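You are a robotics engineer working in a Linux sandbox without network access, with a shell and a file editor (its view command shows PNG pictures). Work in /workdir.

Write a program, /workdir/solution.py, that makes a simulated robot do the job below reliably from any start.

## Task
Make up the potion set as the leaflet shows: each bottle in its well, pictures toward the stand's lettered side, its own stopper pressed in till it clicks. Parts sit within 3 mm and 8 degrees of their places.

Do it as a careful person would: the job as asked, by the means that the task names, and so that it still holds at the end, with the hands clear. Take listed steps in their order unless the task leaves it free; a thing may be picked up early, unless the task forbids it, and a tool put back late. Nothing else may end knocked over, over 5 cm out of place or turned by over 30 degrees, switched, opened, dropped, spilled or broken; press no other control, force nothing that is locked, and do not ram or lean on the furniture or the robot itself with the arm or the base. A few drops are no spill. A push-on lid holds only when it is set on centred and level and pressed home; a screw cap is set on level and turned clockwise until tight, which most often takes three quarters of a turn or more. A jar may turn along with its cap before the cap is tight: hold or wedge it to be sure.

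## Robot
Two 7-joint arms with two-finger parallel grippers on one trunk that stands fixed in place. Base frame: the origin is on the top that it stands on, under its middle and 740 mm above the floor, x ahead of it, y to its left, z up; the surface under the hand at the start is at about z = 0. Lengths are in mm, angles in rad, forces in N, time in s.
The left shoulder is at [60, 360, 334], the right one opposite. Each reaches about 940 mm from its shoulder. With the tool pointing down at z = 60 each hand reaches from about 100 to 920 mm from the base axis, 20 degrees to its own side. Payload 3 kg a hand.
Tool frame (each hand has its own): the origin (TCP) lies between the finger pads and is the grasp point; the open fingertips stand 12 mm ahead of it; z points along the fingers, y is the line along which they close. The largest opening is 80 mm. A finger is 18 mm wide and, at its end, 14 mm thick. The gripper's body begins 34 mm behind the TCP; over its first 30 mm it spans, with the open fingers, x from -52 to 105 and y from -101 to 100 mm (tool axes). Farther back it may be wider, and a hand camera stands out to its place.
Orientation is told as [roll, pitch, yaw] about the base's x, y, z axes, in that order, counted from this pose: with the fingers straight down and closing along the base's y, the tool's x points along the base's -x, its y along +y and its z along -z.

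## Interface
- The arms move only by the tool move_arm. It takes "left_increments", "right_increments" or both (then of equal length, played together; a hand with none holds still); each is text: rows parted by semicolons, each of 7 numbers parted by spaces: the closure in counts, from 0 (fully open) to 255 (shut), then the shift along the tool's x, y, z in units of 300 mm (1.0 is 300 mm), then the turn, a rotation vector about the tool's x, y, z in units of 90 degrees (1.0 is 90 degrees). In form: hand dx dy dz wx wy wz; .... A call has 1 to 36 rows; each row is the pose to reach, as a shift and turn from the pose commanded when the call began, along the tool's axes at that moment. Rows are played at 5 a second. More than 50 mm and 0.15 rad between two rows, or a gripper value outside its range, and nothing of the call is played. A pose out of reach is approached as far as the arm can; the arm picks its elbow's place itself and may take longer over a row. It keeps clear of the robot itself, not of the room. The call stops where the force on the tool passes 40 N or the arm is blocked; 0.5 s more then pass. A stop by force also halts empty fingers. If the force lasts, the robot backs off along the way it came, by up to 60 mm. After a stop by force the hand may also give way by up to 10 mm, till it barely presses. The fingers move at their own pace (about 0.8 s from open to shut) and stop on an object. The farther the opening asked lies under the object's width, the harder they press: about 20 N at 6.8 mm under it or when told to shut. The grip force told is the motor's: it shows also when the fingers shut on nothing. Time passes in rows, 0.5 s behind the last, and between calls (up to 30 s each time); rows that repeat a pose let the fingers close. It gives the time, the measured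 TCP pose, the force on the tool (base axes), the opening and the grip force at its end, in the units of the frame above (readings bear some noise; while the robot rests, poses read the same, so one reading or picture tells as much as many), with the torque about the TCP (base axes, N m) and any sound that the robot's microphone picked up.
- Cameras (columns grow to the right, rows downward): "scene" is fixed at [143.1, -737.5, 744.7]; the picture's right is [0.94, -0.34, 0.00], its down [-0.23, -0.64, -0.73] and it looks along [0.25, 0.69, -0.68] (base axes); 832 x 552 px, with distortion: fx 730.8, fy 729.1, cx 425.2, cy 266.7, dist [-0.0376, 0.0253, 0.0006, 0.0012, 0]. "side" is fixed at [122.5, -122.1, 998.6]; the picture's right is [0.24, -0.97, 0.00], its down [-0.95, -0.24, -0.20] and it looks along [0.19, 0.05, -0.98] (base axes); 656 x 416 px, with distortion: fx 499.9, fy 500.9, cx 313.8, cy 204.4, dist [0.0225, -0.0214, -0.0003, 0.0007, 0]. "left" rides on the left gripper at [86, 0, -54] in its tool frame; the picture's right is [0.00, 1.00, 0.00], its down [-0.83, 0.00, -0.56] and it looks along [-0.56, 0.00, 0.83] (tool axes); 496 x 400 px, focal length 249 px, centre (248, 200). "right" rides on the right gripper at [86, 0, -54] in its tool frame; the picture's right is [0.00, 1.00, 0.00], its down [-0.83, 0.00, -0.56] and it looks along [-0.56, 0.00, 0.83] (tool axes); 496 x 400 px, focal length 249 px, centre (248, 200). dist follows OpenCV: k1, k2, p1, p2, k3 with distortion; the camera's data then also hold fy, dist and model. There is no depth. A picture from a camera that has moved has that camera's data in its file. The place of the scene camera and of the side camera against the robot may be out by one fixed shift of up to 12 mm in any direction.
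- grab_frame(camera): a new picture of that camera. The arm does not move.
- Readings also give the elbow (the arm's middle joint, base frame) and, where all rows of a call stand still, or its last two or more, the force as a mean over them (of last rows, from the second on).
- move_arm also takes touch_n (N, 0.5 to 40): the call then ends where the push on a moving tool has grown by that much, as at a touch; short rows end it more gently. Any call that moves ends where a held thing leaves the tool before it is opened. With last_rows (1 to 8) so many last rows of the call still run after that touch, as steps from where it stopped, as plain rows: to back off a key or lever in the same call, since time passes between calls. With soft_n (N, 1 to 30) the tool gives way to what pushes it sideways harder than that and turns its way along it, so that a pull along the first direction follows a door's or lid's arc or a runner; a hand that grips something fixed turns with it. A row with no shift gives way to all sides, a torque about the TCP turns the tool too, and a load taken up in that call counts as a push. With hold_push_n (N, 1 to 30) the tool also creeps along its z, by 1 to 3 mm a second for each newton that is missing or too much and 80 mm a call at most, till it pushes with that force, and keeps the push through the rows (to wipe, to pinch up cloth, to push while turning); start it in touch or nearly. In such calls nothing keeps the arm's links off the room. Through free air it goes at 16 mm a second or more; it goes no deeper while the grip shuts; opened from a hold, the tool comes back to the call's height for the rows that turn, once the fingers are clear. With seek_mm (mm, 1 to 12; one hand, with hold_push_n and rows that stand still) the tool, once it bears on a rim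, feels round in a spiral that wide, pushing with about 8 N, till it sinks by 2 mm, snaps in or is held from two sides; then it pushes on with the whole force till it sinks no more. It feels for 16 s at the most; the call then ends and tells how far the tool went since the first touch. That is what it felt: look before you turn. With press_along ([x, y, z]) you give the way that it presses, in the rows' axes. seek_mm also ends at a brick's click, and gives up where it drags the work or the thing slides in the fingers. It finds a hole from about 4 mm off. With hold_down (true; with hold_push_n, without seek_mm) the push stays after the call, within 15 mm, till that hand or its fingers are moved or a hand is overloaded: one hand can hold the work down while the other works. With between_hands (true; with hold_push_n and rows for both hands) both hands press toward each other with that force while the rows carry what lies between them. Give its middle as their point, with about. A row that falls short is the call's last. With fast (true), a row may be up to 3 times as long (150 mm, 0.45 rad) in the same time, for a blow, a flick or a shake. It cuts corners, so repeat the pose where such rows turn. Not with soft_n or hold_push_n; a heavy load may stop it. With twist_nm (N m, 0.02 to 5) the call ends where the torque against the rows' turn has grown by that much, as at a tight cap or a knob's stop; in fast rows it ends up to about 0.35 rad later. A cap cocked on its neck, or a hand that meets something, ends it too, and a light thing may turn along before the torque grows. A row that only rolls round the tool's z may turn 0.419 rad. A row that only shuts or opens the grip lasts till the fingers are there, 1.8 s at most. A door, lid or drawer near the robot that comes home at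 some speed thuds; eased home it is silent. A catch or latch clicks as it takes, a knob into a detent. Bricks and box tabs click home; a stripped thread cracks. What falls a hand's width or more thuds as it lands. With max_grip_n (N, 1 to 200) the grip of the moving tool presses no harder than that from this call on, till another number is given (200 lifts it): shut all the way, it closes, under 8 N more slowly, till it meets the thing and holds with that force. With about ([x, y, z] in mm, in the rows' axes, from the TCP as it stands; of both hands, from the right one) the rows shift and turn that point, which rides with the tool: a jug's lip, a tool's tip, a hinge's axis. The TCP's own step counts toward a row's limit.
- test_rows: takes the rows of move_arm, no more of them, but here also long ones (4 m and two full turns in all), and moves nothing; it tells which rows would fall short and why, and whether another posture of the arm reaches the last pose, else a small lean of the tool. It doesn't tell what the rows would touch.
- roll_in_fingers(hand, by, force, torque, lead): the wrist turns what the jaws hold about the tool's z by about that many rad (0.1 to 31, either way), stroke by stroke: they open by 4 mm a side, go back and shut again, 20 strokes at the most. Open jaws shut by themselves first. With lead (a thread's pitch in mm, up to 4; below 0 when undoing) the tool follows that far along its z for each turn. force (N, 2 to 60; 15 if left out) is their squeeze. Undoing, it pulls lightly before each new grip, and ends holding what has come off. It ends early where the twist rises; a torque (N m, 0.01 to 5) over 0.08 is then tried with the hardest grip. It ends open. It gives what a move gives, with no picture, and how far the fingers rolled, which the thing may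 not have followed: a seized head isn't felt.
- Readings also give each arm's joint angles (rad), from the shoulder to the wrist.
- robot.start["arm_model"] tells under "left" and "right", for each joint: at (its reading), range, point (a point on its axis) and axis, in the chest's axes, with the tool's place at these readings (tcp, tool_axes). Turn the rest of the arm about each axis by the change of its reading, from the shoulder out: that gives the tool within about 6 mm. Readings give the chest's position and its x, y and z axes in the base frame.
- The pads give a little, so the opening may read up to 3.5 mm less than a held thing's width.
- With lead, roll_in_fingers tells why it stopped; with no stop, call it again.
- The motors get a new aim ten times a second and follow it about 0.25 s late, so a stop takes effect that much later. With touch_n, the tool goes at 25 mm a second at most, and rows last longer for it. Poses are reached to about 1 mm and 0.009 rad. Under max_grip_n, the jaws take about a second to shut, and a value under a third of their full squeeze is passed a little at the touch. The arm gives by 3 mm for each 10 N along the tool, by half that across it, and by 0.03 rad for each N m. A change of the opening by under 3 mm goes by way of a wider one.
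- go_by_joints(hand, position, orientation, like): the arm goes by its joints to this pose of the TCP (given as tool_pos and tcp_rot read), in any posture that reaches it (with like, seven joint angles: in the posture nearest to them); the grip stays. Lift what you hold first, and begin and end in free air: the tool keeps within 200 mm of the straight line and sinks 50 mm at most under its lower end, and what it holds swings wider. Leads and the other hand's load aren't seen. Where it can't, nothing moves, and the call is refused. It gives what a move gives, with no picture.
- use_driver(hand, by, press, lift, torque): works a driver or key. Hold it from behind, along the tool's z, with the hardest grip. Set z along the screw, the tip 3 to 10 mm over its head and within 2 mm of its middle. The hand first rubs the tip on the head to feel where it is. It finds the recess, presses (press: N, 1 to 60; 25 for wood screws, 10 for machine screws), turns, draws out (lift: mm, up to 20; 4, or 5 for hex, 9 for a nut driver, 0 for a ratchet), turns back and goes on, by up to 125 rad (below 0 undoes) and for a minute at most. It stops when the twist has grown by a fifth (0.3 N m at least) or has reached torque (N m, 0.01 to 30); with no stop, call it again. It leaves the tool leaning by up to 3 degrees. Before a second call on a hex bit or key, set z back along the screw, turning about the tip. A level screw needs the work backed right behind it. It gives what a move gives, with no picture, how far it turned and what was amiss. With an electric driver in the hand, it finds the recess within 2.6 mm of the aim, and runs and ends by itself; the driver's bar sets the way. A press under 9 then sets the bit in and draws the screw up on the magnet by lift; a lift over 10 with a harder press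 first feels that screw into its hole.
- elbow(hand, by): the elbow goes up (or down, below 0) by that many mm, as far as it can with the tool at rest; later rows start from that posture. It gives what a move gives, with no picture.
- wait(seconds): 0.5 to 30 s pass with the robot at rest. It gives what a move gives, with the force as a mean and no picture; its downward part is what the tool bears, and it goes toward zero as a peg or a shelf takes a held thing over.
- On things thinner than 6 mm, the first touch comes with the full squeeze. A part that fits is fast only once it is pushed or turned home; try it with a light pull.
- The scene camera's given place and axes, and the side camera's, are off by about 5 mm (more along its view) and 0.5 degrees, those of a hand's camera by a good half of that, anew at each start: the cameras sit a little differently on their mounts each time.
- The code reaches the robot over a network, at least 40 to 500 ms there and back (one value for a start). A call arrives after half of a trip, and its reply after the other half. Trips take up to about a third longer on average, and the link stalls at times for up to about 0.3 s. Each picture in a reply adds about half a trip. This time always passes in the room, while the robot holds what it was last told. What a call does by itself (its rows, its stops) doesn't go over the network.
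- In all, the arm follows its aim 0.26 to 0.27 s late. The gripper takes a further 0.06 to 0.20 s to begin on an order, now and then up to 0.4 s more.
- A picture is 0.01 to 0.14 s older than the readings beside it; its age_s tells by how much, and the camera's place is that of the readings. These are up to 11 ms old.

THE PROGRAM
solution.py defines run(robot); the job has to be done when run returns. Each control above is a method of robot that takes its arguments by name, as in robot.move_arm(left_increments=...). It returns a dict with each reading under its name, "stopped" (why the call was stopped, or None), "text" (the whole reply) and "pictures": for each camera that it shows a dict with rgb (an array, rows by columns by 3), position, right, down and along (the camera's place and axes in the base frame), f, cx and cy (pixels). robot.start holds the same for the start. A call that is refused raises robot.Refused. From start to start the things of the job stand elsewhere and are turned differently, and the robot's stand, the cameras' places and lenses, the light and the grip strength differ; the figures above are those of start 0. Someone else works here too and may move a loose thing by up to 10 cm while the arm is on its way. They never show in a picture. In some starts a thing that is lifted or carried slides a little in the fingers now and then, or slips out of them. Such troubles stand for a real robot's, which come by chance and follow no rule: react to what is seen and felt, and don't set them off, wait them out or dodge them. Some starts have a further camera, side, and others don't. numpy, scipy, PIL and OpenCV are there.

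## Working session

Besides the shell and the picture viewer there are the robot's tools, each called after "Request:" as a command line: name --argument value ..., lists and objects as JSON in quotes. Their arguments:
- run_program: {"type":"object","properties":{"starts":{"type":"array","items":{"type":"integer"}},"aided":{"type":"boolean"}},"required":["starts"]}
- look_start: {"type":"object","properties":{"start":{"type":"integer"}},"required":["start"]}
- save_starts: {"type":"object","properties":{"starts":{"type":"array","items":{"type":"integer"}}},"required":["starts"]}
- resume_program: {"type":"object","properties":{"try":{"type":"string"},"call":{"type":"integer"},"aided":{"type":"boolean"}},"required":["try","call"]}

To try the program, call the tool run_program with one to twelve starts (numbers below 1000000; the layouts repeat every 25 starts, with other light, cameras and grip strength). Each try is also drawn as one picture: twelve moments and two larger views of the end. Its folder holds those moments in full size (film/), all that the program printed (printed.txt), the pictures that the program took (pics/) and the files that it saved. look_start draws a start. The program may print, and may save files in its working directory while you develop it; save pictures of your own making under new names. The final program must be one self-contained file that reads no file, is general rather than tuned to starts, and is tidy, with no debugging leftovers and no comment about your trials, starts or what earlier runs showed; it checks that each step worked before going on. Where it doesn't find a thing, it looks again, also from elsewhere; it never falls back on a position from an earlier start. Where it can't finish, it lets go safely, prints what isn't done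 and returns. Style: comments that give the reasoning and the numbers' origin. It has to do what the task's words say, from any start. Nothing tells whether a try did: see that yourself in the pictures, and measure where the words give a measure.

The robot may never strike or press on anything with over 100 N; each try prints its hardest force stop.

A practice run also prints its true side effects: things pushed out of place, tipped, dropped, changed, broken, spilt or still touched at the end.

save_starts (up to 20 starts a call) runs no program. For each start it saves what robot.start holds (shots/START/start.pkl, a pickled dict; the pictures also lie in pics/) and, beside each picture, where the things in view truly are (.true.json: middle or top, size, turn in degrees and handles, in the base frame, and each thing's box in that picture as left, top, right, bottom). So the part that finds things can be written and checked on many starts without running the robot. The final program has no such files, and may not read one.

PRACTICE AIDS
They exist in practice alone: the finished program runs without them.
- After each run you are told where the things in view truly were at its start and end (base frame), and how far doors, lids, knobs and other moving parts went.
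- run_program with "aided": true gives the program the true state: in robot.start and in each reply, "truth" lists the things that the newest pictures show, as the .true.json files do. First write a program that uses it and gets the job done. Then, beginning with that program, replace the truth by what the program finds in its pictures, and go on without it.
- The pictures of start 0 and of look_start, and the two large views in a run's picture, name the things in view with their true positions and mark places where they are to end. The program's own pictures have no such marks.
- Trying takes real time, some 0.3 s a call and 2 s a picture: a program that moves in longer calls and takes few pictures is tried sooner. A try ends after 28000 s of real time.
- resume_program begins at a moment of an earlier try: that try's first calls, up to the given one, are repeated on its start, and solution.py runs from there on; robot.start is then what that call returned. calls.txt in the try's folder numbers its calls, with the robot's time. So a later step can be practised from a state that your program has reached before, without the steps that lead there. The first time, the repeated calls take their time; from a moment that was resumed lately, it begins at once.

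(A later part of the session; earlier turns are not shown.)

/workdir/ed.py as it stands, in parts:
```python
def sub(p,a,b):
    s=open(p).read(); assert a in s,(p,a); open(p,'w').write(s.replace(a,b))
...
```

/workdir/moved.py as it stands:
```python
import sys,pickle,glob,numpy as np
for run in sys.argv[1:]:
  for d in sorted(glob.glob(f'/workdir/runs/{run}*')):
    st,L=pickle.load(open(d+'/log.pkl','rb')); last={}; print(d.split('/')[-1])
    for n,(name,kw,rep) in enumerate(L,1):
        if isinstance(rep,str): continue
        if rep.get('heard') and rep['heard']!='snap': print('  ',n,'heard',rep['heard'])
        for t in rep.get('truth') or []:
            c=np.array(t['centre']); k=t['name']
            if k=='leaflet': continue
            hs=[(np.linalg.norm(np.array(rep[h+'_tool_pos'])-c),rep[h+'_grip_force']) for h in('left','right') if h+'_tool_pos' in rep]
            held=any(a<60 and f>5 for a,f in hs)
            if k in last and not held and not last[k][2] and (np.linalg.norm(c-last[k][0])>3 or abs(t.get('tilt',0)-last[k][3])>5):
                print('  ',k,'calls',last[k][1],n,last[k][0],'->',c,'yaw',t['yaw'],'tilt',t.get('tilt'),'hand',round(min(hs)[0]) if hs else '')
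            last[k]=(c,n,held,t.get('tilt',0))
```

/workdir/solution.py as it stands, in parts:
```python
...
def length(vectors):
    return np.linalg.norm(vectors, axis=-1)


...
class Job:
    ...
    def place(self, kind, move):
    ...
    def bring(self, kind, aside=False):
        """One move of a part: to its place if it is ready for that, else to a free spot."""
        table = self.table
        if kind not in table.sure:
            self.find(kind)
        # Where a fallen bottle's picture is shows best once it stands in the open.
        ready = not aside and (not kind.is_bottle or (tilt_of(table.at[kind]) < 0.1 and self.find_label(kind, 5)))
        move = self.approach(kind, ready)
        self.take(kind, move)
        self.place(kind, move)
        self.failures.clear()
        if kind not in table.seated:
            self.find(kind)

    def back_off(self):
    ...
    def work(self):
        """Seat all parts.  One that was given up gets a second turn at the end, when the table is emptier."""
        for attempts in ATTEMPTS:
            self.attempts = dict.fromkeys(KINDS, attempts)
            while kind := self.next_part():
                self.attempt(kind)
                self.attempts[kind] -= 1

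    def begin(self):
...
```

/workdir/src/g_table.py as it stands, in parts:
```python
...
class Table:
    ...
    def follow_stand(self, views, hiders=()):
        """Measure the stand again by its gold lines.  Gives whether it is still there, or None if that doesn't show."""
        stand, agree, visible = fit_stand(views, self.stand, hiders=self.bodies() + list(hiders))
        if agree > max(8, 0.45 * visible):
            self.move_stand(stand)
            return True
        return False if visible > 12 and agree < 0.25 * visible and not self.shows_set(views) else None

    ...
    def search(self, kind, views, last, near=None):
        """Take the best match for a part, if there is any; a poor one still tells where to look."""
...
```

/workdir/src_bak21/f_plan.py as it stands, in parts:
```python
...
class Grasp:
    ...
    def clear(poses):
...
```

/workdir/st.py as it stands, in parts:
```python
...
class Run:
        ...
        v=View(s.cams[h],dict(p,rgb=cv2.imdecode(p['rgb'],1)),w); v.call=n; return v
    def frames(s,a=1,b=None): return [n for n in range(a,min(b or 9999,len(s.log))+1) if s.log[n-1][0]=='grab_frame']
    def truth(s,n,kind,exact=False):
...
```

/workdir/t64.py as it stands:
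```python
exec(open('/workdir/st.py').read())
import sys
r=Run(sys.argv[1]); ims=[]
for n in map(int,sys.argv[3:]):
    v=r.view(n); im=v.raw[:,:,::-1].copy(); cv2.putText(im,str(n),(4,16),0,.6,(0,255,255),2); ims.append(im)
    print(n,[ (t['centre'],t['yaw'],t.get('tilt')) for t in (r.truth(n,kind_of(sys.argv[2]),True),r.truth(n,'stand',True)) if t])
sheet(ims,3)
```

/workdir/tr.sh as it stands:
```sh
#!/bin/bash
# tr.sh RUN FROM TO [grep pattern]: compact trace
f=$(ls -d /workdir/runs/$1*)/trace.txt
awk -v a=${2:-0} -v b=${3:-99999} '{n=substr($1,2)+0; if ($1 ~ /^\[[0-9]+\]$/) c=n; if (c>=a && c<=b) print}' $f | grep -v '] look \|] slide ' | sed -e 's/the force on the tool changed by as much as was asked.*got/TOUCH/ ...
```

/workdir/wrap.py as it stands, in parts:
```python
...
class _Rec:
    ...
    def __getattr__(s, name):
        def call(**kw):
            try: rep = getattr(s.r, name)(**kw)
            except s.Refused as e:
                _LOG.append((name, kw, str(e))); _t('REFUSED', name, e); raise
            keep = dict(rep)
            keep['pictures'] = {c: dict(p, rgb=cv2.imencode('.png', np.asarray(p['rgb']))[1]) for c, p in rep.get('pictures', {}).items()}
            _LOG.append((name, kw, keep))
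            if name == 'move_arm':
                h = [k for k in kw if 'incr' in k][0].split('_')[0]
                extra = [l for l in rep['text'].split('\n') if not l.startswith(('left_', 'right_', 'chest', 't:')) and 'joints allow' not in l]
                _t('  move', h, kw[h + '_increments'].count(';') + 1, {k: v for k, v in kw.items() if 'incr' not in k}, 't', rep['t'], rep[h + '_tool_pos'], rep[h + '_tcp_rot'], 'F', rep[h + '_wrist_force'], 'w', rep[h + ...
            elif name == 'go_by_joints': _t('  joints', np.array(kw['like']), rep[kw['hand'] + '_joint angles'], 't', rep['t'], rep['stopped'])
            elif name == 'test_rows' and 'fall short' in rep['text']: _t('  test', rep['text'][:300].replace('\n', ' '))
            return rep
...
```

```bash
cd /workdir && cat > t76.py <<'EOF'
exec(open('st.py').read())
import sys
r=Run(sys.argv[1])
for n in range(int(sys.argv[2]),int(sys.argv[3])):
    name,args,rep=r.log[n-1][:3]
    if name=='grab_frame': continue
    t=rep if isinstance(rep,str) else rep.get('text','')
    h=[k for k in args if 'incr' in k]
    if name=='test_rows': print(n,name,h[0][:5],args[h[0]].count(';')+1,t[:230].replace('\n',' '))
    else: print(n,name,args.get('hand') or h[0][:5], '' if isinstance(rep,str) else [rep.get(s+'_tool_pos') for s in ('left','right')], rep if isinstance(rep,str) else '')
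EOF
python3 t76.py 032_start3010 462 484; echo; python3 t76.py 032_start3010 627 637; echo;  python3 t76.py 032_start3004 126 150
```

```text
463 test_rows left_ 10 every row is in reach
464 test_rows left_ 26 every row is in reach
465 move_arm left_ [[359.2, 110.5, 241.9], [299.9, -419.9, 569.9]] 
466 go_by_joints left [[359.5, 109.9, 239.8], [299.9, -419.8, 569.9]] 
467 go_by_joints left [[299.6, 420.2, 569.9], [300.0, -419.8, 569.9]] 
468 go_by_joints right [[300.1, 420.0, 569.7], [360.0, -109.9, 239.9]] 
469 test_rows right 23 right hand would fall short: row 9, 11 (row 9: the arm would meet the robot's body; short by 5.0 mm and 0.0 rad; another posture of the arm reaches the last pose)
470 test_rows right 25 right hand would fall short: row 11, 13 (row 11: the arm would meet the robot's body; short by 5.0 mm and 0.0 rad; another posture of the arm reaches the last pose)
471 test_rows right 22 right hand would fall short: row 11, 12, 13 (row 11: the arm would meet the other arm; short by 8.0 mm and 0.0 rad; another posture of the arm reaches the last pose)
472 test_rows right 23 right hand would fall short: row 12, 13, 14 (row 12: the arm would meet the other arm; short by 11.0 mm and 0.0 rad; another posture of the arm reaches the last pose)
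473 test_rows right 21 right hand would fall short: row 9, 11, 12, 13, 14, 15, 16, 17, 18, 19, 20, 21 (row 9: the arm would meet the robot's body; short by 5.0 mm and 0.0 rad; another posture of the arm reaches the last pose)
474 test_rows right 23 right hand would fall short: row 11, 13, 14, 15, 16, 17, 18, 19, 20, 21, 22, 23 (row 11: the arm would meet the robot's body; short by 5.0 mm and 0.0 rad; another posture of the arm reaches the last pose)
475 test_rows right 3 every row is in reach
476 test_rows right 4 every row is in reach
477 move_arm right [[300.2, 420.0, 569.9], [360.2, -110.1, 240.1]] 
478 go_by_joints right [[300.2, 420.0, 569.9], [360.2, -110.1, 240.1]] 
479 go_by_joints right [[300.2, 420.0, 569.9], [299.8, -419.8, 569.6]] 
480 go_by_joints left [[360.3, 109.9, 239.8], [300.2, -419.8, 569.5]] 
481 test_rows left_ 14 every row is in reach
482 test_rows left_ 14 every row is in reach
483 move_arm left_ [[208.9, 33.0, 73.3], [300.3, -419.8, 569.5]] 

628 test_rows left_ 10 every row is in reach
629 test_rows left_ 26 every row is in reach
630 move_arm left_ [[361.1, 110.8, 240.1], [300.0, -419.9, 570.0]] 
631 go_by_joints left [[359.8, 109.8, 240.0], [300.0, -419.9, 570.0]] 
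632 go_by_joints left [[299.9, 420.3, 570.3], [300.1, -419.8, 570.0]] 
633 go_by_joints right [[300.1, 420.3, 570.2], [360.0, -109.8, 239.8]] 
634 test_rows right 23 every row is in reach
635 test_rows right 20 every row is in reach
636 move_arm right [[300.2, 420.3, 570.2], [198.1, 79.1, 74.1]] 

126 test_rows left_ 17 every row is in reach
127 move_arm left_ [[254.6, 44.0, 99.9], [299.9, -419.8, 569.4]] 
129 move_arm left_ [[255.4, 42.5, 92.8], [299.9, -419.8, 569.4]] 
131 move_arm left_ [[254.7, 43.1, 58.7], [299.9, -419.8, 569.4]] 
133 move_arm left_ [[256.2, 42.8, 45.0], [299.9, -419.8, 569.4]] 
135 move_arm left_ [[256.3, 42.9, 45.0], [299.9, -419.8, 569.4]] 
136 move_arm left_ [[256.8, 42.5, 65.2], [300.0, -419.8, 569.4]] 
138 test_rows left_ 15 left hand would fall short: row 8, 9, 10, 11, 12, 13, 14, 15 (row 8: joint 1 at its end (1 is at the shoulder); short by 31.0 mm and 0.314 rad; another posture of the arm reaches the last pose)
139 test_rows left_ 15 left hand would fall short: row 8, 9, 10, 11, 12, 13, 14, 15 (row 8: joint 1 at its end (1 is at the shoulder); short by 35.0 mm and 0.349 rad; another posture of the arm reaches the last pose)
140 test_rows left_ 18 left hand would fall short: row 13, 14, 15, 16, 17, 18 (row 13: joint 1 at its end (1 is at the shoulder); short by 31.0 mm and 0.297 rad; another posture of the arm reaches the last pose)
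141 test_rows left_ 18 left hand would fall short: row 13, 14, 15, 16, 17, 18 (row 13: joint 1 at its end (1 is at the shoulder); short by 30.0 mm and 0.297 rad; another posture of the arm reaches the last pose)
142 test_rows left_ 16 left hand would fall short: row 11, 12, 13, 14, 15, 16 (row 11: joint 1 at its end (1 is at the shoulder); short by 27.0 mm and 0.262 rad; another posture of the arm reaches the last pose)
143 test_rows left_ 16 left hand would fall short: row 11, 12, 13, 14, 15, 16 (row 11: joint 1, 2 at its end (1 is at the shoulder); short by 36.0 mm and 0.332 rad; another posture of the arm reaches the last pose)
144 test_rows left_ 19 left hand would fall short: row 14, 15, 16, 17, 18, 19 (row 14: joint 1 at its end (1 is at the shoulder); short by 18.0 mm and 0.175 rad; another posture of the arm reaches the last pose)
145 test_rows left_ 19 left hand would fall short: row 14, 15, 16, 17, 18, 19 (row 14: joint 1 at its end (1 is at the shoulder); short by 18.0 mm and 0.157 rad; another posture of the arm reaches the last pose)
146 test_rows left_ 17 left hand would fall short: row 11, 12, 13, 14, 15, 16, 17 (row 11: joint 1 at its end (1 is at the shoulder); short by 21.0 mm and 0.262 rad; another posture of the arm reaches the last pose)
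147 test_rows left_ 17 left hand would fall short: row 11, 12, 13, 14, 15, 16, 17 (row 11: joint 1, 2 at its end (1 is at the shoulder); short by 19.0 mm and 0.209 rad; another posture of the arm reaches the last pose)
148 test_rows left_ 19 left hand would fall short: row 15, 16, 17, 18, 19 (row 15: joint 1 at its end (1 is at the shoulder); short by 31.0 mm and 0.349 rad; another posture of the arm reaches the last pose)
149 test_rows left_ 19 left hand would fall short: row 15, 16, 17, 18, 19 (row 15: joint 1, 2 at its end (1 is at the shoulder); short by 28.0 mm and 0.314 rad; another posture of the arm reaches the last pose)
```

```bash
cd /workdir && cp -r src src_bak32 && cat ed.py && python3 - <<'EOF'
exec(open('ed.py').read())
sub(H,"""        self.place(kind, move)
        self.failures.clear()
""","""        self.place(kind, move)
        # A move that leaves the part much where it was is not worth repeating, and what failed there will fail again.
        if move.final or length((move.goal - self.origin.goal)[:3, 3]) > 40:
            self.failures.clear()
""")
sub(H,"""                self.attempts[kind] -= 1
""","""                self.attempts[kind] -= 2 if self.stuck else 1
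""")
EOF
./build.sh && awk 'length>120' solution.py | head -3; cat build.sh
```

```text
def sub(p,a,b):
    s=open(p).read(); assert a in s,(p,a); open(p,'w').write(s.replace(a,b))
def between(p,a,b,new):
    s=open(p).read(); i=s.index(a); j=s.index(b,i) if b else len(s); open(p,'w').write(s[:i]+new+s[j:])
A,B,C,D,E,F,G,H,W=['/workdir/src/'+n+'.py' for n in 'a_shapes b_view c_parts d_room e_arm f_plan g_table h_job'.split()]+['/workdir/wrap.py']
2271 solution.py
def _p(P): return '%s yaw %.1f tilt %.1f' % (P[:3, 3], np.degrees(heading(P[:, 0])), np.degrees(tilt_of(P))) if P is not None else None
            keep['pictures'] = {c: dict(p, rgb=cv2.imencode('.png', np.asarray(p['rgb']))[1]) for c, p in rep.get('pictures', {}).items()}
                extra = [l for l in rep['text'].split('\n') if not l.startswith(('left_', 'right_', 'chest', 't:')) and 'joints allow' not in l]
#!/bin/bash
cd /workdir; cat src/[a-z]_*.py > solution.py; [ "$1" = final ] || cat wrap.py >> solution.py; python3 -c "import ast;ast.parse(open('solution.py').read())" && wc -l solution.py
```

Request:
run_program --starts '[4000,4001,4002,4003,4004,4005,4006,4007,4008,4009,4010,4011]' --aided true

```text
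start 4000: the program ran to its end; ended at 572 s after 323 calls; force stops 0; side effects: none; picture: runs/033_start4000/film.png
truly, at the start (base frame, mm): potion stand middle [366.0, -97.0, 10.0], turned -90.0 degrees; round potion bottle middle [294.0, -104.0, 35.0], turned -86.0 degrees; square potion bottle middle [454.0, -151.0, 35.0], turned 37.0 degrees; six-sided potion bottle middle [204.0, -17.0, 35.0], turned -129.0 degrees; oval potion bottle middle [300.0, -306.0, 35.0], turned -60.0 degrees; toadstool stopper middle [169.0, 64.0, 20.0], turned 127.0 degrees; pumpkin stopper middle [229.0, 78.0, 21.0], turned 157.0 degrees; crystal stopper middle [162.0, -227.0, 25.0], turned 154.0 degrees; eyeball stopper middle [520.0, -27.0, 20.0], turned 167.0 degrees; ghost shade middle [396.0, 253.0, 48.0], turned -100.0 degrees; leaflet middle [657.0, -171.0, 133.0], turned -91.0 degrees; leaflet middle [645.0, 383.0, 133.0], turned -90.0 degrees; witch hat middle [281.0, 268.0, 23.0], turned -90.0 degrees; night light base middle [361.0, 383.0, 15.0], turned -90.0 degrees
truly, at the end (base frame, mm): potion stand middle [366.0, -98.0, 10.0], turned -90.0 degrees; round potion bottle middle [366.0, -70.0, 39.0], turned -92.0 degrees; square potion bottle middle [366.0, -181.0, 39.0], turned -90.0 degrees; six-sided potion bottle middle [367.0, -14.0, 39.0], turned -90.0 degrees; oval potion bottle middle [367.0, -126.0, 39.0], turned -91.0 degrees; toadstool stopper middle [366.0, -70.0, 85.0], turned 125.0 degrees; pumpkin stopper middle [366.0, -181.0, 86.0], turned 158.0 degrees; crystal stopper middle [367.0, -14.0, 90.0], turned 150.0 degrees; eyeball stopper middle [367.0, -126.0, 85.0], turned -87.0 degrees
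The potion set is made up.
calls 323 real 994 s ['473996']

start 4001: the program ran to its end; ended at 864 s after 551 calls; force stops 0; side effects: none; picture: runs/033_start4001/film.png
truly, at the start (base frame, mm): potion stand middle [267.0, -316.0, 10.0], turned -28.0 degrees; round potion bottle middle [110.0, -9.0, 35.0], turned 94.0 degrees; square potion bottle middle [313.0, -40.0, 35.0], turned 151.0 degrees; six-sided potion bottle middle [126.0, 67.0, 35.0], turned -153.0 degrees; oval potion bottle middle [287.0, 23.0, 35.0], turned 33.0 degrees; toadstool stopper middle [279.0, 136.0, 20.0], turned 109.0 degrees; pumpkin stopper middle [380.0, 69.0, 21.0], turned -92.0 degrees; crystal stopper middle [196.0, 103.0, 25.0], turned -170.0 degrees; eyeball stopper middle [366.0, -28.0, 20.0], turned -177.0 degrees; leaflet middle [592.0, -86.0, 133.0], turned -82.0 degrees; ghost shade middle [346.0, 303.0, 48.0], turned -100.0 degrees
truly, at the end (base frame, mm): potion stand middle [269.0, -314.0, 10.0], turned -26.0 degrees; round potion bottle middle [245.0, -301.0, 39.0], turned -26.0 degrees; square potion bottle middle [344.0, -350.0, 39.0], turned -26.0 degrees; six-sided potion bottle middle [194.0, -277.0, 39.0], turned -26.0 degrees; oval potion bottle middle [294.0, -326.0, 39.0], turned -26.0 degrees; toadstool stopper middle [245.0, -301.0, 85.0], turned 128.0 degrees; pumpkin stopper middle [345.0, -350.0, 86.0], turned -84.0 degrees; crystal stopper middle [194.0, -277.0, 90.0], turned -93.0 degrees; eyeball stopper middle [294.0, -326.0, 85.0], turned 175.0 degrees
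Setback: the six-sided bottle slipped from the fingers.
Setback: the six-sided bottle is not where it was.
The potion set is made up.
calls 551 real 1355 s ['477056']

start 4002: the program ran to its end; ended at 863 s after 540 calls; force stops 0; side effects: none; picture: runs/033_start4002/film.png
truly, at the start (base frame, mm): potion stand middle [414.0, -194.0, 10.0], turned -107.0 degrees; round potion bottle middle [140.0, 117.0, 35.0], turned 53.0 degrees; square potion bottle middle [473.0, 104.0, 35.0], turned 165.0 degrees; six-sided potion bottle middle [391.0, 46.0, 35.0], turned -166.0 degrees; oval potion bottle middle [315.0, 103.0, 35.0], turned 84.0 degrees; toadstool stopper middle [247.0, 111.0, 20.0], turned 148.0 degrees; pumpkin stopper middle [298.0, -65.0, 21.0], turned 125.0 degrees; crystal stopper middle [262.0, -317.0, 10.0], turned 71.0 degrees; eyeball stopper middle [330.0, -353.0, 20.0], turned 132.0 degrees; leaflet middle [661.0, -87.0, 133.0], turned -91.0 degrees; ghost shade middle [396.0, 253.0, 48.0], turned -100.0 degrees; leaflet middle [645.0, 383.0, 133.0], turned -90.0 degrees
truly, at the end (base frame, mm): potion stand middle [413.0, -191.0, 10.0], turned -108.0 degrees; round potion bottle middle [422.0, -164.0, 39.0], turned -109.0 degrees; square potion bottle middle [389.0, -271.0, 39.0], turned -108.0 degrees; six-sided potion bottle middle [439.0, -112.0, 39.0], turned -108.0 degrees; oval potion bottle middle [405.0, -218.0, 39.0], turned -109.0 degrees; toadstool stopper middle [422.0, -164.0, 85.0], turned 144.0 degrees; pumpkin stopper middle [389.0, -271.0, 86.0], turned 123.0 degrees; crystal stopper middle [439.0, -112.0, 90.0], turned -77.0 degrees; eyeball stopper middle [405.0, -218.0, 85.0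], turned 126.0 degrees
Setback: the stand is not where it was.
Setback: the crystal stopper is not where it was.
The potion set is made up.
calls 540 real 1345 s ['493412']

start 4003: the program ran to its end; ended at 506 s after 325 calls; force stops 0; side effects: none; picture: runs/033_start4003/film.png
truly, at the start (base frame, mm): potion stand middle [418.0, -168.0, 10.0], turned -3.0 degrees; round potion bottle middle [451.0, 60.0, 35.0], turned -121.0 degrees; square potion bottle middle [322.0, -68.0, 35.0], turned 17.0 degrees; six-sided potion bottle middle [289.0, 29.0, 35.0], turned 14.0 degrees; oval potion bottle middle [485.0, 131.0, 35.0], turned 172.0 degrees; toadstool stopper middle [262.0, -85.0, 20.0], turned -117.0 degrees; pumpkin stopper middle [470.0, -41.0, 21.0], turned 96.0 degrees; crystal stopper middle [322.0, -305.0, 25.0], turned -126.0 degrees; eyeball stopper middle [404.0, -77.0, 20.0], turned -172.0 degrees; leaflet middle [645.0, 383.0, 133.0], turned -90.0 degrees; ghost shade middle [396.0, 253.0, 48.0], turned -100.0 degrees; leaflet middle [662.0, -115.0, 133.0], turned -87.0 degrees; night light base middle [361.0, 383.0, 15.0], turned -90.0 degrees; witch hat middle [281.0, 268.0, 23.0], turned -90.0 degrees
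truly, at the end (base frame, mm): potion stand middle [419.0, -168.0, 10.0], turned -3.0 degrees; round potion bottle middle [390.0, -167.0, 39.0], turned -4.0 degrees; square potion bottle middle [503.0, -173.0, 39.0], turned -3.0 degrees; six-sided potion bottle middle [335.0, -164.0, 39.0], turned -3.0 degrees; oval potion bottle middle [447.0, -169.0, 39.0], turned -1.0 degrees; toadstool stopper middle [390.0, -167.0, 85.0], turned -166.0 degrees; pumpkin stopper middle [503.0, -173.0, 86.0], turned 93.0 degrees; crystal stopper middle [335.0, -164.0, 90.0], turned -123.0 degrees; eyeball stopper middle [447.0, -169.0, 85.0], turned 170.0 degrees
The potion set is made up.
calls 325 real 1098 s ['429820']

start 4004: the program ran to its end; ended at 667 s after 387 calls; force stops 0; side effects: none; picture: runs/033_start4004/film.png
truly, at the start (base frame, mm): potion stand middle [421.0, -220.0, 10.0], turned 72.0 degrees; round potion bottle middle [255.0, 43.0, 35.0], turned -102.0 degrees; square potion bottle middle [458.0, 125.0, 35.0], turned -101.0 degrees; six-sided potion bottle middle [348.0, 161.0, 35.0], turned 137.0 degrees; oval potion bottle middle [433.0, 37.0, 35.0], turned -84.0 degrees; toadstool stopper middle [188.0, -198.0, 20.0], turned -111.0 degrees; pumpkin stopper middle [158.0, 39.0, 21.0], turned -101.0 degrees; crystal stopper middle [301.0, -39.0, 25.0], turned -19.0 degrees; eyeball stopper middle [317.0, -103.0, 20.0], turned -151.0 degrees; ghost shade middle [396.0, 253.0, 48.0], turned -100.0 degrees; leaflet middle [668.0, -61.0, 133.0], turned -89.0 degrees; leaflet middle [645.0, 383.0, 133.0], turned -90.0 degrees; witch hat middle [281.0, 268.0, 23.0], turned -90.0 degrees; night light base middle [361.0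, 383.0, 15.0], turned -90.0 degrees
truly, at the end (base frame, mm): potion stand middle [423.0, -217.0, 10.0], turned 72.0 degrees; round potion bottle middle [414.0, -243.0, 39.0], turned 74.0 degrees; square potion bottle middle [448.0, -137.0, 39.0], turned 72.0 degrees; six-sided potion bottle middle [398.0, -297.0, 39.0], turned 72.0 degrees; oval potion bottle middle [431.0, -190.0, 39.0], turned 69.0 degrees; toadstool stopper middle [414.0, -243.0, 85.0], turned 164.0 degrees; pumpkin stopper middle [448.0, -137.0, 86.0], turned -28.0 degrees; crystal stopper middle [398.0, -297.0, 90.0], turned -16.0 degrees; eyeball stopper middle [431.0, -190.0, 85.0], turned -139.0 degrees
Setback: the toadstool stopper is not where it was.
The potion set is made up.
calls 387 real 1148 s ['446564']

start 4005: the program ran to its end; ended at 596 s after 402 calls; force stops 0; side effects: none; picture: runs/033_start4005/film.png
truly, at the start (base frame, mm): potion stand middle [282.0, -100.0, 10.0], turned -72.0 degrees; round potion bottle middle [173.0, -80.0, 35.0], turned -2.0 degrees; square potion bottle middle [366.0, 85.0, 35.0], turned -1.0 degrees; six-sided potion bottle middle [133.0, -150.0, 35.0], turned -171.0 degrees; oval potion bottle middle [286.0, -355.0, 35.0], turned -154.0 degrees; toadstool stopper middle [389.0, -47.0, 20.0], turned -71.0 degrees; pumpkin stopper middle [318.0, 124.0, 21.0], turned 179.0 degrees; crystal stopper middle [382.0, -135.0, 25.0], turned 62.0 degrees; eyeball stopper middle [158.0, 32.0, 20.0], turned -51.0 degrees; leaflet middle [595.0, 383.0, 133.0], turned -90.0 degrees; leaflet middle [613.0, -162.0, 133.0], turned -85.0 degrees; ghost shade middle [346.0, 253.0, 48.0], turned -100.0 degrees
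truly, at the end (base frame, mm): potion stand middle [282.0, -100.0, 10.0], turned -71.0 degrees; round potion bottle middle [273.0, -73.0, 39.0], turned -74.0 degrees; square potion bottle middle [309.0, -180.0, 39.0], turned -71.0 degrees; six-sided potion bottle middle [255.0, -20.0, 39.0], turned -71.0 degrees; oval potion bottle middle [291.0, -127.0, 39.0], turned -71.0 degrees; toadstool stopper middle [273.0, -73.0, 85.0], turned -85.0 degrees; pumpkin stopper middle [309.0, -180.0, 86.0], turned -178.0 degrees; crystal stopper middle [255.0, -20.0, 90.0], turned 49.0 degrees; eyeball stopper middle [291.0, -127.0, 85.0], turned -62.0 degrees
Setback: the oval bottle slipped from the fingers.
The potion set is made up.
calls 402 real 1241 s ['437916']

start 4006: the program ran to its end; ended at 465 s after 311 calls; force stops 0; side effects: none; picture: runs/033_start4006/film.png
truly, at the start (base frame, mm): potion stand middle [362.0, -190.0, 10.0], turned -106.0 degrees; round potion bottle middle [341.0, 91.0, 35.0], turned 9.0 degrees; square potion bottle middle [326.0, -7.0, 35.0], turned -29.0 degrees; six-sided potion bottle middle [155.0, -161.0, 35.0], turned -12.0 degrees; oval potion bottle middle [191.0, -245.0, 35.0], turned -92.0 degrees; toadstool stopper middle [88.0, -208.0, 20.0], turned 91.0 degrees; pumpkin stopper middle [266.0, -329.0, 21.0], turned 154.0 degrees; crystal stopper middle [251.0, 21.0, 25.0], turned -122.0 degrees; eyeball stopper middle [391.0, 23.0, 20.0], turned -157.0 degrees; leaflet middle [632.0, -202.0, 133.0], turned -88.0 degrees; ghost shade middle [396.0, 203.0, 48.0], turned -100.0 degrees; leaflet middle [645.0, 333.0, 133.0], turned -90.0 degrees
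truly, at the end (base frame, mm): potion stand middle [362.0, -191.0, 10.0], turned -107.0 degrees; round potion bottle middle [369.0, -164.0, 39.0], turned -108.0 degrees; square potion bottle middle [338.0, -271.0, 39.0], turned -106.0 degrees; six-sided potion bottle middle [386.0, -111.0, 39.0], turned -107.0 degrees; oval potion bottle middle [354.0, -218.0, 39.0], turned -109.0 degrees; toadstool stopper middle [369.0, -164.0, 85.0], turned 15.0 degrees; pumpkin stopper middle [338.0, -271.0, 86.0], turned 152.0 degrees; crystal stopper middle [386.0, -111.0, 90.0], turned -137.0 degrees; eyeball stopper middle [354.0, -218.0, 85.0], turned -159.0 degrees
The potion set is made up.
calls 311 real 1018 s ['405208']

start 4007: the program ran to its end; ended at 1152 s after 629 calls; force stops 0; side effects: none; picture: runs/033_start4007/film.png
truly, at the start (base frame, mm): potion stand middle [287.0, -55.0, 10.0], turned -85.0 degrees; round potion bottle middle [459.0, 190.0, 35.0], turned -30.0 degrees; square potion bottle middle [167.0, 23.0, 35.0], turned 138.0 degrees; six-sided potion bottle middle [116.0, 122.0, 35.0], turned 4.0 degrees; oval potion bottle middle [147.0, -248.0, 35.0], turned -101.0 degrees; toadstool stopper middle [362.0, -22.0, 20.0], turned 123.0 degrees; pumpkin stopper middle [358.0, 188.0, 21.0], turned -149.0 degrees; crystal stopper middle [146.0, -107.0, 25.0], turned -150.0 degrees; eyeball stopper middle [101.0, -60.0, 20.0], turned 108.0 degrees; leaflet middle [566.0, -148.0, 133.0], turned -84.0 degrees; leaflet middle [595.0, 433.0, 133.0], turned -90.0 degrees; ghost shade middle [346.0, 303.0, 48.0], turned -100.0 degrees
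truly, at the end (base frame, mm): potion stand middle [287.0, -55.0, 10.0], turned -85.0 degrees; round potion bottle middle [285.0, -27.0, 39.0], turned -85.0 degrees; square potion bottle middle [294.0, -139.0, 39.0], turned -85.0 degrees; six-sided potion bottle middle [280.0, 28.0, 39.0], turned -85.0 degrees; oval potion bottle middle [289.0, -82.0, 39.0], turned -85.0 degrees; toadstool stopper middle [285.0, -27.0, 85.0], turned 83.0 degrees; pumpkin stopper middle [294.0, -139.0, 86.0], turned -159.0 degrees; crystal stopper middle [280.0, 28.0, 90.0], turned -143.0 degrees; eyeball stopper middle [289.0, -82.0, 85.0], turned 99.0 degrees
Setback: the six-sided bottle slipped from the fingers.
Setback: the oval bottle slipped from the fingers.
Setback: the oval bottle is not where it was.
The potion set is made up.
calls 629 real 1632 s ['409640']

start 4008: the program ran to its end; ended at 947 s after 496 calls; force stops 0; side effects: none; picture: runs/033_start4008/film.png
truly, at the start (base frame, mm): potion stand middle [368.0, -163.0, 10.0], turned -89.0 degrees; round potion bottle middle [439.0, -179.0, 35.0], turned -16.0 degrees; square potion bottle middle [322.0, 75.0, 35.0], turned -33.0 degrees; six-sided potion bottle middle [442.0, -294.0, 35.0], turned -157.0 degrees; oval potion bottle middle [247.0, 4.0, 35.0], turned 42.0 degrees; toadstool stopper middle [260.0, -176.0, 20.0], turned -142.0 degrees; pumpkin stopper middle [462.0, -68.0, 21.0], turned -31.0 degrees; crystal stopper middle [176.0, -200.0, 25.0], turned -37.0 degrees; eyeball stopper middle [415.0, -1.0, 20.0], turned 98.0 degrees; leaflet middle [645.0, 283.0, 133.0], turned -90.0 degrees; leaflet middle [616.0, -164.0, 133.0], turned -96.0 degrees; ghost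 shade middle [396.0, 153.0, 48.0], turned -100.0 degrees; night light base middle [361.0, 283.0, 15.0], turned -90.0 degrees
truly, at the end (base frame, mm): potion stand middle [364.0, -165.0, 10.0], turned -93.0 degrees; round potion bottle middle [365.0, -137.0, 39.0], turned -93.0 degrees; square potion bottle middle [360.0, -249.0, 39.0], turned -93.0 degrees; six-sided potion bottle middle [368.0, -82.0, 39.0], turned -93.0 degrees; oval potion bottle middle [363.0, -193.0, 39.0], turned -94.0 degrees; toadstool stopper middle [365.0, -137.0, 85.0], turned -6.0 degrees; pumpkin stopper middle [360.0, -249.0, 86.0], turned -32.0 degrees; crystal stopper middle [368.0, -82.0, 90.0], turned 43.0 degrees; eyeball stopper middle [363.0, -193.0, 85.0], turned 36.0 degrees
Setback: the crystal stopper slipped from the fingers.
The potion set is made up.
calls 496 real 1421 s ['361452']

start 4009: the program ran to its end; ended at 632 s after 427 calls; force stops 0; side effects: none; picture: runs/033_start4009/film.png
truly, at the start (base frame, mm): potion stand middle [304.0, -236.0, 10.0], turned 117.0 degrees; round potion bottle middle [383.0, 120.0, 35.0], turned -20.0 degrees; square potion bottle middle [231.0, 18.0, 35.0], turned 43.0 degrees; six-sided potion bottle middle [178.0, 173.0, 35.0], turned -11.0 degrees; oval potion bottle middle [385.0, 48.0, 35.0], turned 161.0 degrees; toadstool stopper middle [117.0, 0.0, 20.0], turned -122.0 degrees; pumpkin stopper middle [315.0, -76.0, 21.0], turned -10.0 degrees; crystal stopper middle [306.0, -15.0, 25.0], turned 87.0 degrees; eyeball stopper middle [67.0, -165.0, 20.0], turned 156.0 degrees; leaflet middle [562.0, -45.0, 133.0], turned -91.0 degrees; ghost shade middle [296.0, 303.0, 48.0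], turned -100.0 degrees
truly, at the end (base frame, mm): potion stand middle [304.0, -236.0, 10.0], turned 118.0 degrees; round potion bottle middle [316.0, -262.0, 39.0], turned 118.0 degrees; square potion bottle middle [265.0, -162.0, 39.0], turned 118.0 degrees; six-sided potion bottle middle [343.0, -311.0, 39.0], turned 117.0 degrees; oval potion bottle middle [291.0, -212.0, 39.0], turned 119.0 degrees; toadstool stopper middle [316.0, -262.0, 85.0], turned -64.0 degrees; pumpkin stopper middle [265.0, -162.0, 86.0], turned -12.0 degrees; crystal stopper middle [343.0, -311.0, 90.0], turned 87.0 degrees; eyeball stopper middle [291.0, -212.0, 85.0], turned -160.0 degrees
Setback: the eyeball stopper is not where it was.
The potion set is made up.
calls 427 real 1185 s ['417040']

start 4010: the program ran to its end; ended at 745 s after 477 calls; force stops 0; side effects: none; picture: runs/033_start4010/film.png
truly, at the start (base frame, mm): potion stand middle [368.0, -98.0, 10.0], turned -89.0 degrees; round potion bottle middle [92.0, -46.0, 35.0], turned -14.0 degrees; square potion bottle middle [214.0, -76.0, 35.0], turned -136.0 degrees; six-sided potion bottle middle [103.0, -213.0, 35.0], turned -18.0 degrees; oval potion bottle middle [287.0, 94.0, 35.0], turned 138.0 degrees; toadstool stopper middle [278.0, -85.0, 20.0], turned -1.0 degrees; pumpkin stopper middle [461.0, -129.0, 21.0], turned -78.0 degrees; crystal stopper middle [197.0, -178.0, 25.0], turned 0.0 degrees; eyeball stopper middle [406.0, -277.0, 20.0], turned 56.0 degrees; leaflet middle [601.0, -244.0, 133.0], turned -91.0 degrees; ghost shade middle [396.0, 203.0, 48.0], turned -100.0 degrees; leaflet middle [645.0, 333.0, 133.0], turned -90.0 degrees; witch hat middle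 [281.0, 218.0, 23.0], turned -90.0 degrees; night light base middle [361.0, 333.0, 15.0], turned -90.0 degrees
truly, at the end (base frame, mm): potion stand middle [369.0, -94.0, 10.0], turned -94.0 degrees; round potion bottle middle [371.0, -66.0, 39.0], turned -95.0 degrees; square potion bottle middle [363.0, -178.0, 39.0], turned -94.0 degrees; six-sided potion bottle middle [374.0, -10.0, 39.0], turned -94.0 degrees; oval potion bottle middle [367.0, -121.0, 39.0], turned -94.0 degrees; toadstool stopper middle [371.0, -66.0, 85.0], turned -136.0 degrees; pumpkin stopper middle [363.0, -178.0, 86.0], turned -112.0 degrees; crystal stopper middle [374.0, -10.0, 90.0], turned -4.0 degrees; eyeball stopper middle [367.0, -121.0, 85.0], turned 51.0 degrees
Setback: the toadstool stopper is not where it was.
The potion set is made up.
calls 477 real 1343 s ['471232']

start 4011: the program ran to its end; ended at 922 s after 547 calls; force stops 0; side effects: none; picture: runs/033_start4011/film.png
truly, at the start (base frame, mm): potion stand middle [436.0, -158.0, 10.0], turned 90.0 degrees; round potion bottle middle [376.0, -1.0, 35.0], turned -99.0 degrees; square potion bottle middle [235.0, 159.0, 35.0], turned 158.0 degrees; six-sided potion bottle middle [344.0, -279.0, 35.0], turned -79.0 degrees; oval potion bottle middle [340.0, -59.0, 35.0], turned 159.0 degrees; toadstool stopper middle [294.0, -179.0, 20.0], turned 21.0 degrees; pumpkin stopper middle [246.0, 99.0, 21.0], turned 34.0 degrees; crystal stopper middle [347.0, -148.0, 25.0], turned 122.0 degrees; eyeball stopper middle [466.0, 54.0, 20.0], turned 166.0 degrees; ghost shade middle [396.0, 253.0, 48.0], turned -100.0 degrees; leaflet middle [637.0, -178.0, 133.0], turned -83.0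 degrees; leaflet middle [645.0, 383.0, 133.0], turned -90.0 degrees; night light base middle [361.0, 383.0, 15.0], turned -90.0 degrees; witch hat middle [281.0, 268.0, 23.0], turned -90.0 degrees
truly, at the end (base frame, mm): potion stand middle [437.0, -158.0, 10.0], turned 89.0 degrees; round potion bottle middle [437.0, -186.0, 39.0], turned 89.0 degrees; square potion bottle middle [439.0, -75.0, 39.0], turned 89.0 degrees; six-sided potion bottle middle [436.0, -242.0, 39.0], turned 89.0 degrees; oval potion bottle middle [438.0, -130.0, 39.0], turned 91.0 degrees; toadstool stopper middle [437.0, -186.0, 85.0], turned 79.0 degrees; pumpkin stopper middle [439.0, -75.0, 86.0], turned -110.0 degrees; crystal stopper middle [436.0, -242.0, 90.0], turned 119.0 degrees; eyeball stopper middle [438.0, -130.0, 85.0], turned -9.0 degrees
Setback: the six-sided bottle slipped from the fingers.
Setback: the eyeball stopper slipped from the fingers.
Setback: the pumpkin stopper is not where it was.
The potion set is made up.
calls 547 real 1448 s ['490172']
```

```bash
cd /workdir && W=200 ./tr.sh 033_start4002 1 2000 'bring|approach|SETB|seek|moved [1-9]' | head -30; python3 moved.py 033_start4002 | head -20
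```

```text
[82] == bring six-sided bottle {'aside': False}
[85] approach six-sided bottle left cost 1.0 final True width 32 height 41 lean 0 goal [ 438.52 -113.06 4. ] yaw -107.4 tilt 0.0
[112] == bring round bottle {'aside': False}
[121] approach round bottle right cost 2.4 final True width 32 height 41 lean -10 goal [ 421.17 -166.06 4. ] yaw -107.3 tilt 0.0
[150] == bring oval bottle {'aside': False}
[161] approach oval bottle right cost 3.5 final True width 25 height 41 lean 20 goal [ 404.48 -220.76 4. ] yaw -107.3 tilt 0.0
[190] == bring square bottle {'aside': False}
[197] approach square bottle right cost 3.6 final True width 30 height 41 lean -20 goal [ 388.21 -271.73 4. ] yaw -107.3 tilt 0.0
[215] SETBACK the stand is not where it was
[270] == bring square bottle {'aside': False}
[277] approach square bottle left cost 2.3 final True width 30 height 41 lean 20 goal [ 388.55 -272.49 4. ] yaw -107.2 tilt 0.0
[304] == bring crystal stopper {'aside': False}
[323] approach crystal stopper left cost 21.7 final False width 20 height 16 lean -80 goal [410.92 20. 12.79] yaw -0.2 tilt 94.0
[361] == bring crystal stopper {'aside': False}
[364] approach crystal stopper left cost 9.4 final True width 20 height 16 lean -60 goal [ 436.6 -112.83 65. ] yaw -137.2 tilt 0.0
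[365] SETBACK the crystal stopper is not where it was
[366] == bring crystal stopper {'aside': False}
[385] approach crystal stopper left cost 25.1 final False width 32.0 height 31 lean 64 goal [476.78 14.54 12.79] yaw -29.9 tilt 94.0
[419] == bring crystal stopper {'aside': False}
[428] approach crystal stopper right cost 9.9 final True width 20 height 16 lean -60 goal [ 436.6 -112.83 65. ] yaw -137.2 tilt 0.0
[454] == bring toadstool stopper {'aside': False}
[457] approach toadstool stopper right cost 1.4 final True width 26 height 30 lean -10 goal [ 421.33 -165.5 65. ] yaw -4.3 tilt 0.0
[479] == bring eyeball stopper {'aside': False}
[488] approach eyeball stopper left cost 1.9 final True width 23 height 24 lean -10 goal [ 404.84 -219.08 65. ] yaw -3.0 tilt 0.0
[510] == bring pumpkin stopper {'aside': False}
[513] approach pumpkin stopper left cost 1.6 final True width 25 height 26 lean 10 goal [ 387.6 -272.01 65. ] yaw -1.9 tilt 0.0
033_start4002
   crystal stopper calls 363 364 [387.  20.  10.] -> [428. -22.  10.] yaw -71.0 tilt 93 hand 85
   crystal stopper calls 364 365 [428. -22.  10.] -> [440. -30.  10.] yaw -98.0 tilt 91 hand 
```

```bash
cd /workdir && W=220 ./tr.sh 033_start4002 204 222 '.' ; python3 t64.py 033_start4002 'square bottle' $(python3 - <<'EOF'
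exec(open('/workdir/st.py').read())
r=Run('033_start4002'); print(*r.frames(208,222)[:3])
EOF
)
```

```text
[204] fit_part square bottle [473.68 104.35 -0. ] yaw 165.1 tilt 0.0 support 0.88
[205] move right 2 {} t 324.9 [472.4, 103.3, 45.6] [-0.003, -0.344, -0.264] F [1.0, 0.0, 0.3] w 29.1 36.7 
[206] move right 3 {} t 326.2 [472.4, 103.5, 64.8] [-0.003, -0.344, -0.264] F [0.1, 0.2, -0.6] w 29.1 36.8 
[207] in_hand belief [14.26 -0. 43.3 ] yaw -0.0 tilt 160.0 TRUE-belief mid(base) [-0.97 -0.95 -0.35] {'yaw': 165.0, 'tilt': 0} moved 0.0
[207] >> place square bottle 
[210] move right 28 {} t 334.0 [386.7, -274.3, 104.8] [0.004, -0.346, 1.263] F [0.4, -0.2, -0.9] w 29.1 36.5 
[210] >> insert square bottle 
[211] in_hand belief [14.26 -0. 43.3 ] yaw -0.0 tilt 160.0 TRUE-belief mid(base) [-0.27 -1.51 -0.42] {'yaw': -108.0, 'tilt': 1} moved 0.0
[211] fit_stand 1 views [ 413.64 -191.8 0. ] yaw -107.3 tilt 0.0 agree 29 of 40
[212] move right 8 T t 336.9 [389.4, -272.6, 74.2] [-0.003, -0.351, 1.267] F [0.9, -0.8, 0.0] w 29.1 36.5 
[213] in_hand belief [14.26 -0. 43.3 ] yaw -0.0 tilt 160.0 TRUE-belief mid(base) [-0.53 -1.55 0.23] {'yaw': -107.0, 'tilt': 0} moved 0.0
[213] fit_stand 1 views [ 413.19 -191.39 0. ] yaw -107.3 tilt 0.0 agree 17 of 19
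[214] move right 2 T t 338.5 [388.1, -274.1, 70.7] [0.005, -0.347, 1.274] F [0.0, 1.4, -0.5] w 29.1 37.1 
[215] in_hand belief [14.26 -0. 43.3 ] yaw -0.0 tilt 160.0 TRUE-belief mid(base) [-0.27 -0.86 -0.24] {'yaw': -107.0, 'tilt': 1} moved 0.0
[215] fit_stand 1 views [ 413.19 -191.39 0. ] yaw -107.3 tilt 0.0 agree 0 of 14
[215] likeness 0.00
[215] likeness 0.00
[215] likeness 0.00
[215] SETBACK the stand is not where it was
[215] >> back_off
[215] >> place square bottle 
[218] move right 28 {} t 346.3 [474.1, 104.4, 83.2] [0.004, -0.347, -0.263] F [-1.0, -0.4, -0.8] w 29.1 36.8 
[218] >> set_down 
[219] in_hand belief [14.26 -0. 43.3 ] yaw -0.0 tilt 160.0 TRUE-belief mid(base) [-0.32 -0.98 -0.06] {'yaw': 165.0, 'tilt': 1} moved 0.0
[220] move right 9 T t 349.2 [471.4, 103.8, 51.7] [-0.005, -0.352, -0.26] F [0.8, 1.1, -0.4] w 29.1 36.7 
[221] move right 8 T t 351.4 [471.9, 104.6, 45.7] [-0.005, -0.352, -0.26] F [-0.2, 0.0, 0.0] w 29.1 37.1 ["stopped in row 8 (right hand): TOUCH"]
[222] move right 2 {} t 352.6 [471.3, 104.2, 45.6] [-0.005, -0.352, -0.26] F [0.6, -0.2, 0.2] w 40.1 0.1 
211 [([387.0, -274.0, 94.0], -108.0, 1), ([413.0, -193.0, 10.0], -107.0, 0)]
213 [([389.0, -272.0, 64.0], -107.0, 0), ([413.0, -193.0, 10.0], -107.0, 0)]
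215 [([388.0, -273.0, 60.0], -107.0, 1), ([413.0, -193.0, 10.0], -107.0, 0)]
```

View /workdir/v/a.png

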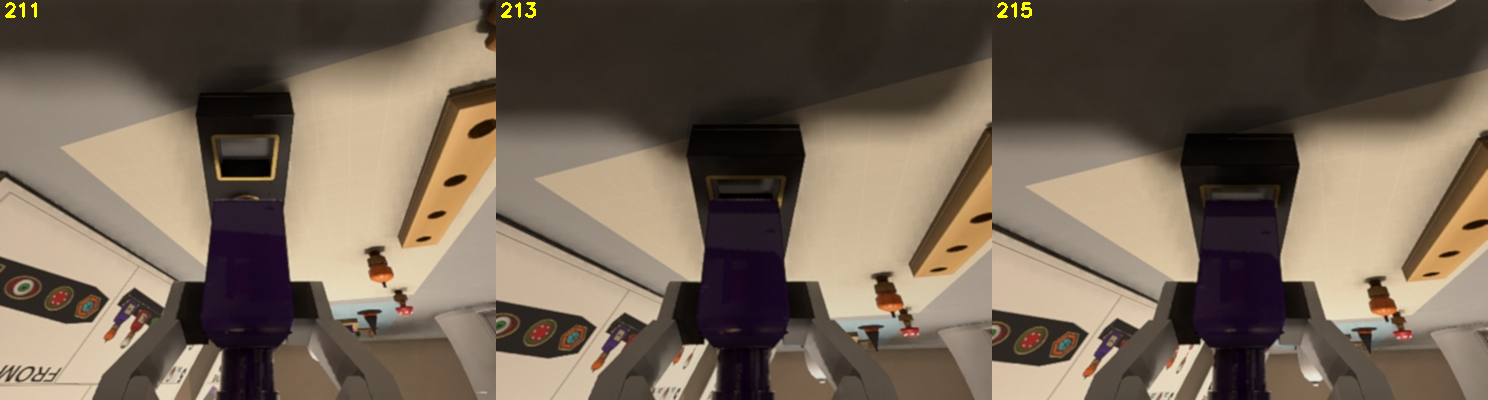

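```bash
cd /workdir && python3 - <<'EOF'
import glob,re,collections,numpy as np
seq=collections.defaultdict(list); bad=[]
for f in sorted(glob.glob('runs/0[23]*/trace.txt')):
    k=None
    for l in open(f):
        if '>> insert' in l and 'bottle' in l: k=0
        elif '>> ' in l and 'insert' not in l: k=None
        m=re.search(r'fit_stand 1 views.*agree (\d+) of (\d+)',l)
        if m:
            a,v=map(int,m.groups())
            if k is not None: seq[min(k,3)].append((a,v)); k+=1
            if v>12 and a<0.25*v: bad.append((f[5:20],l[:6],k,a,v))
for k in seq: print(k,len(seq[k]),np.percentile([v for a,v in seq[k]],[0,2,10,50]))
for b in bad: print(b)
EOF
grep -l "stand is not" runs/0[23]*/printed.txt
```

```text
0 349 [ 0.   15.96 21.   50.  ]
1 346 [ 4.  12.  17.  40.5]
2 345 [ 0. 10. 14. 37.]
3 16 [ 0.   5.1 17.5 53.5]
('023_start5/trac', '[127] ', 2, 0, 14)
('023_start5/trac', '[245] ', 4, 4, 17)
('024_start111/tr', '[211] ', 1, 0, 52)
('024_start111/tr', '[457] ', 1, 0, 47)
('024_start114/tr', '[171] ', 2, 5, 45)
('024_start114/tr', '[173] ', 3, 0, 41)
('024_start115/tr', '[248] ', 1, 0, 27)
('027_start201/tr', '[307] ', 2, 0, 13)
('030_start1008/t', '[270] ', None, 0, 23)
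('033_start4002/t', '[215] ', 3, 0, 14)
runs/023_start5/printed.txt
runs/024_start111/printed.txt
runs/024_start115/printed.txt
runs/033_start4002/printed.txt
```

```bash
cd /workdir && python3 - <<'EOF'
exec(open('ed.py').read())
sub(G,"visible > 12 and","visible > 18 and")
EOF
./build.sh
```

```text
2271 solution.py
```

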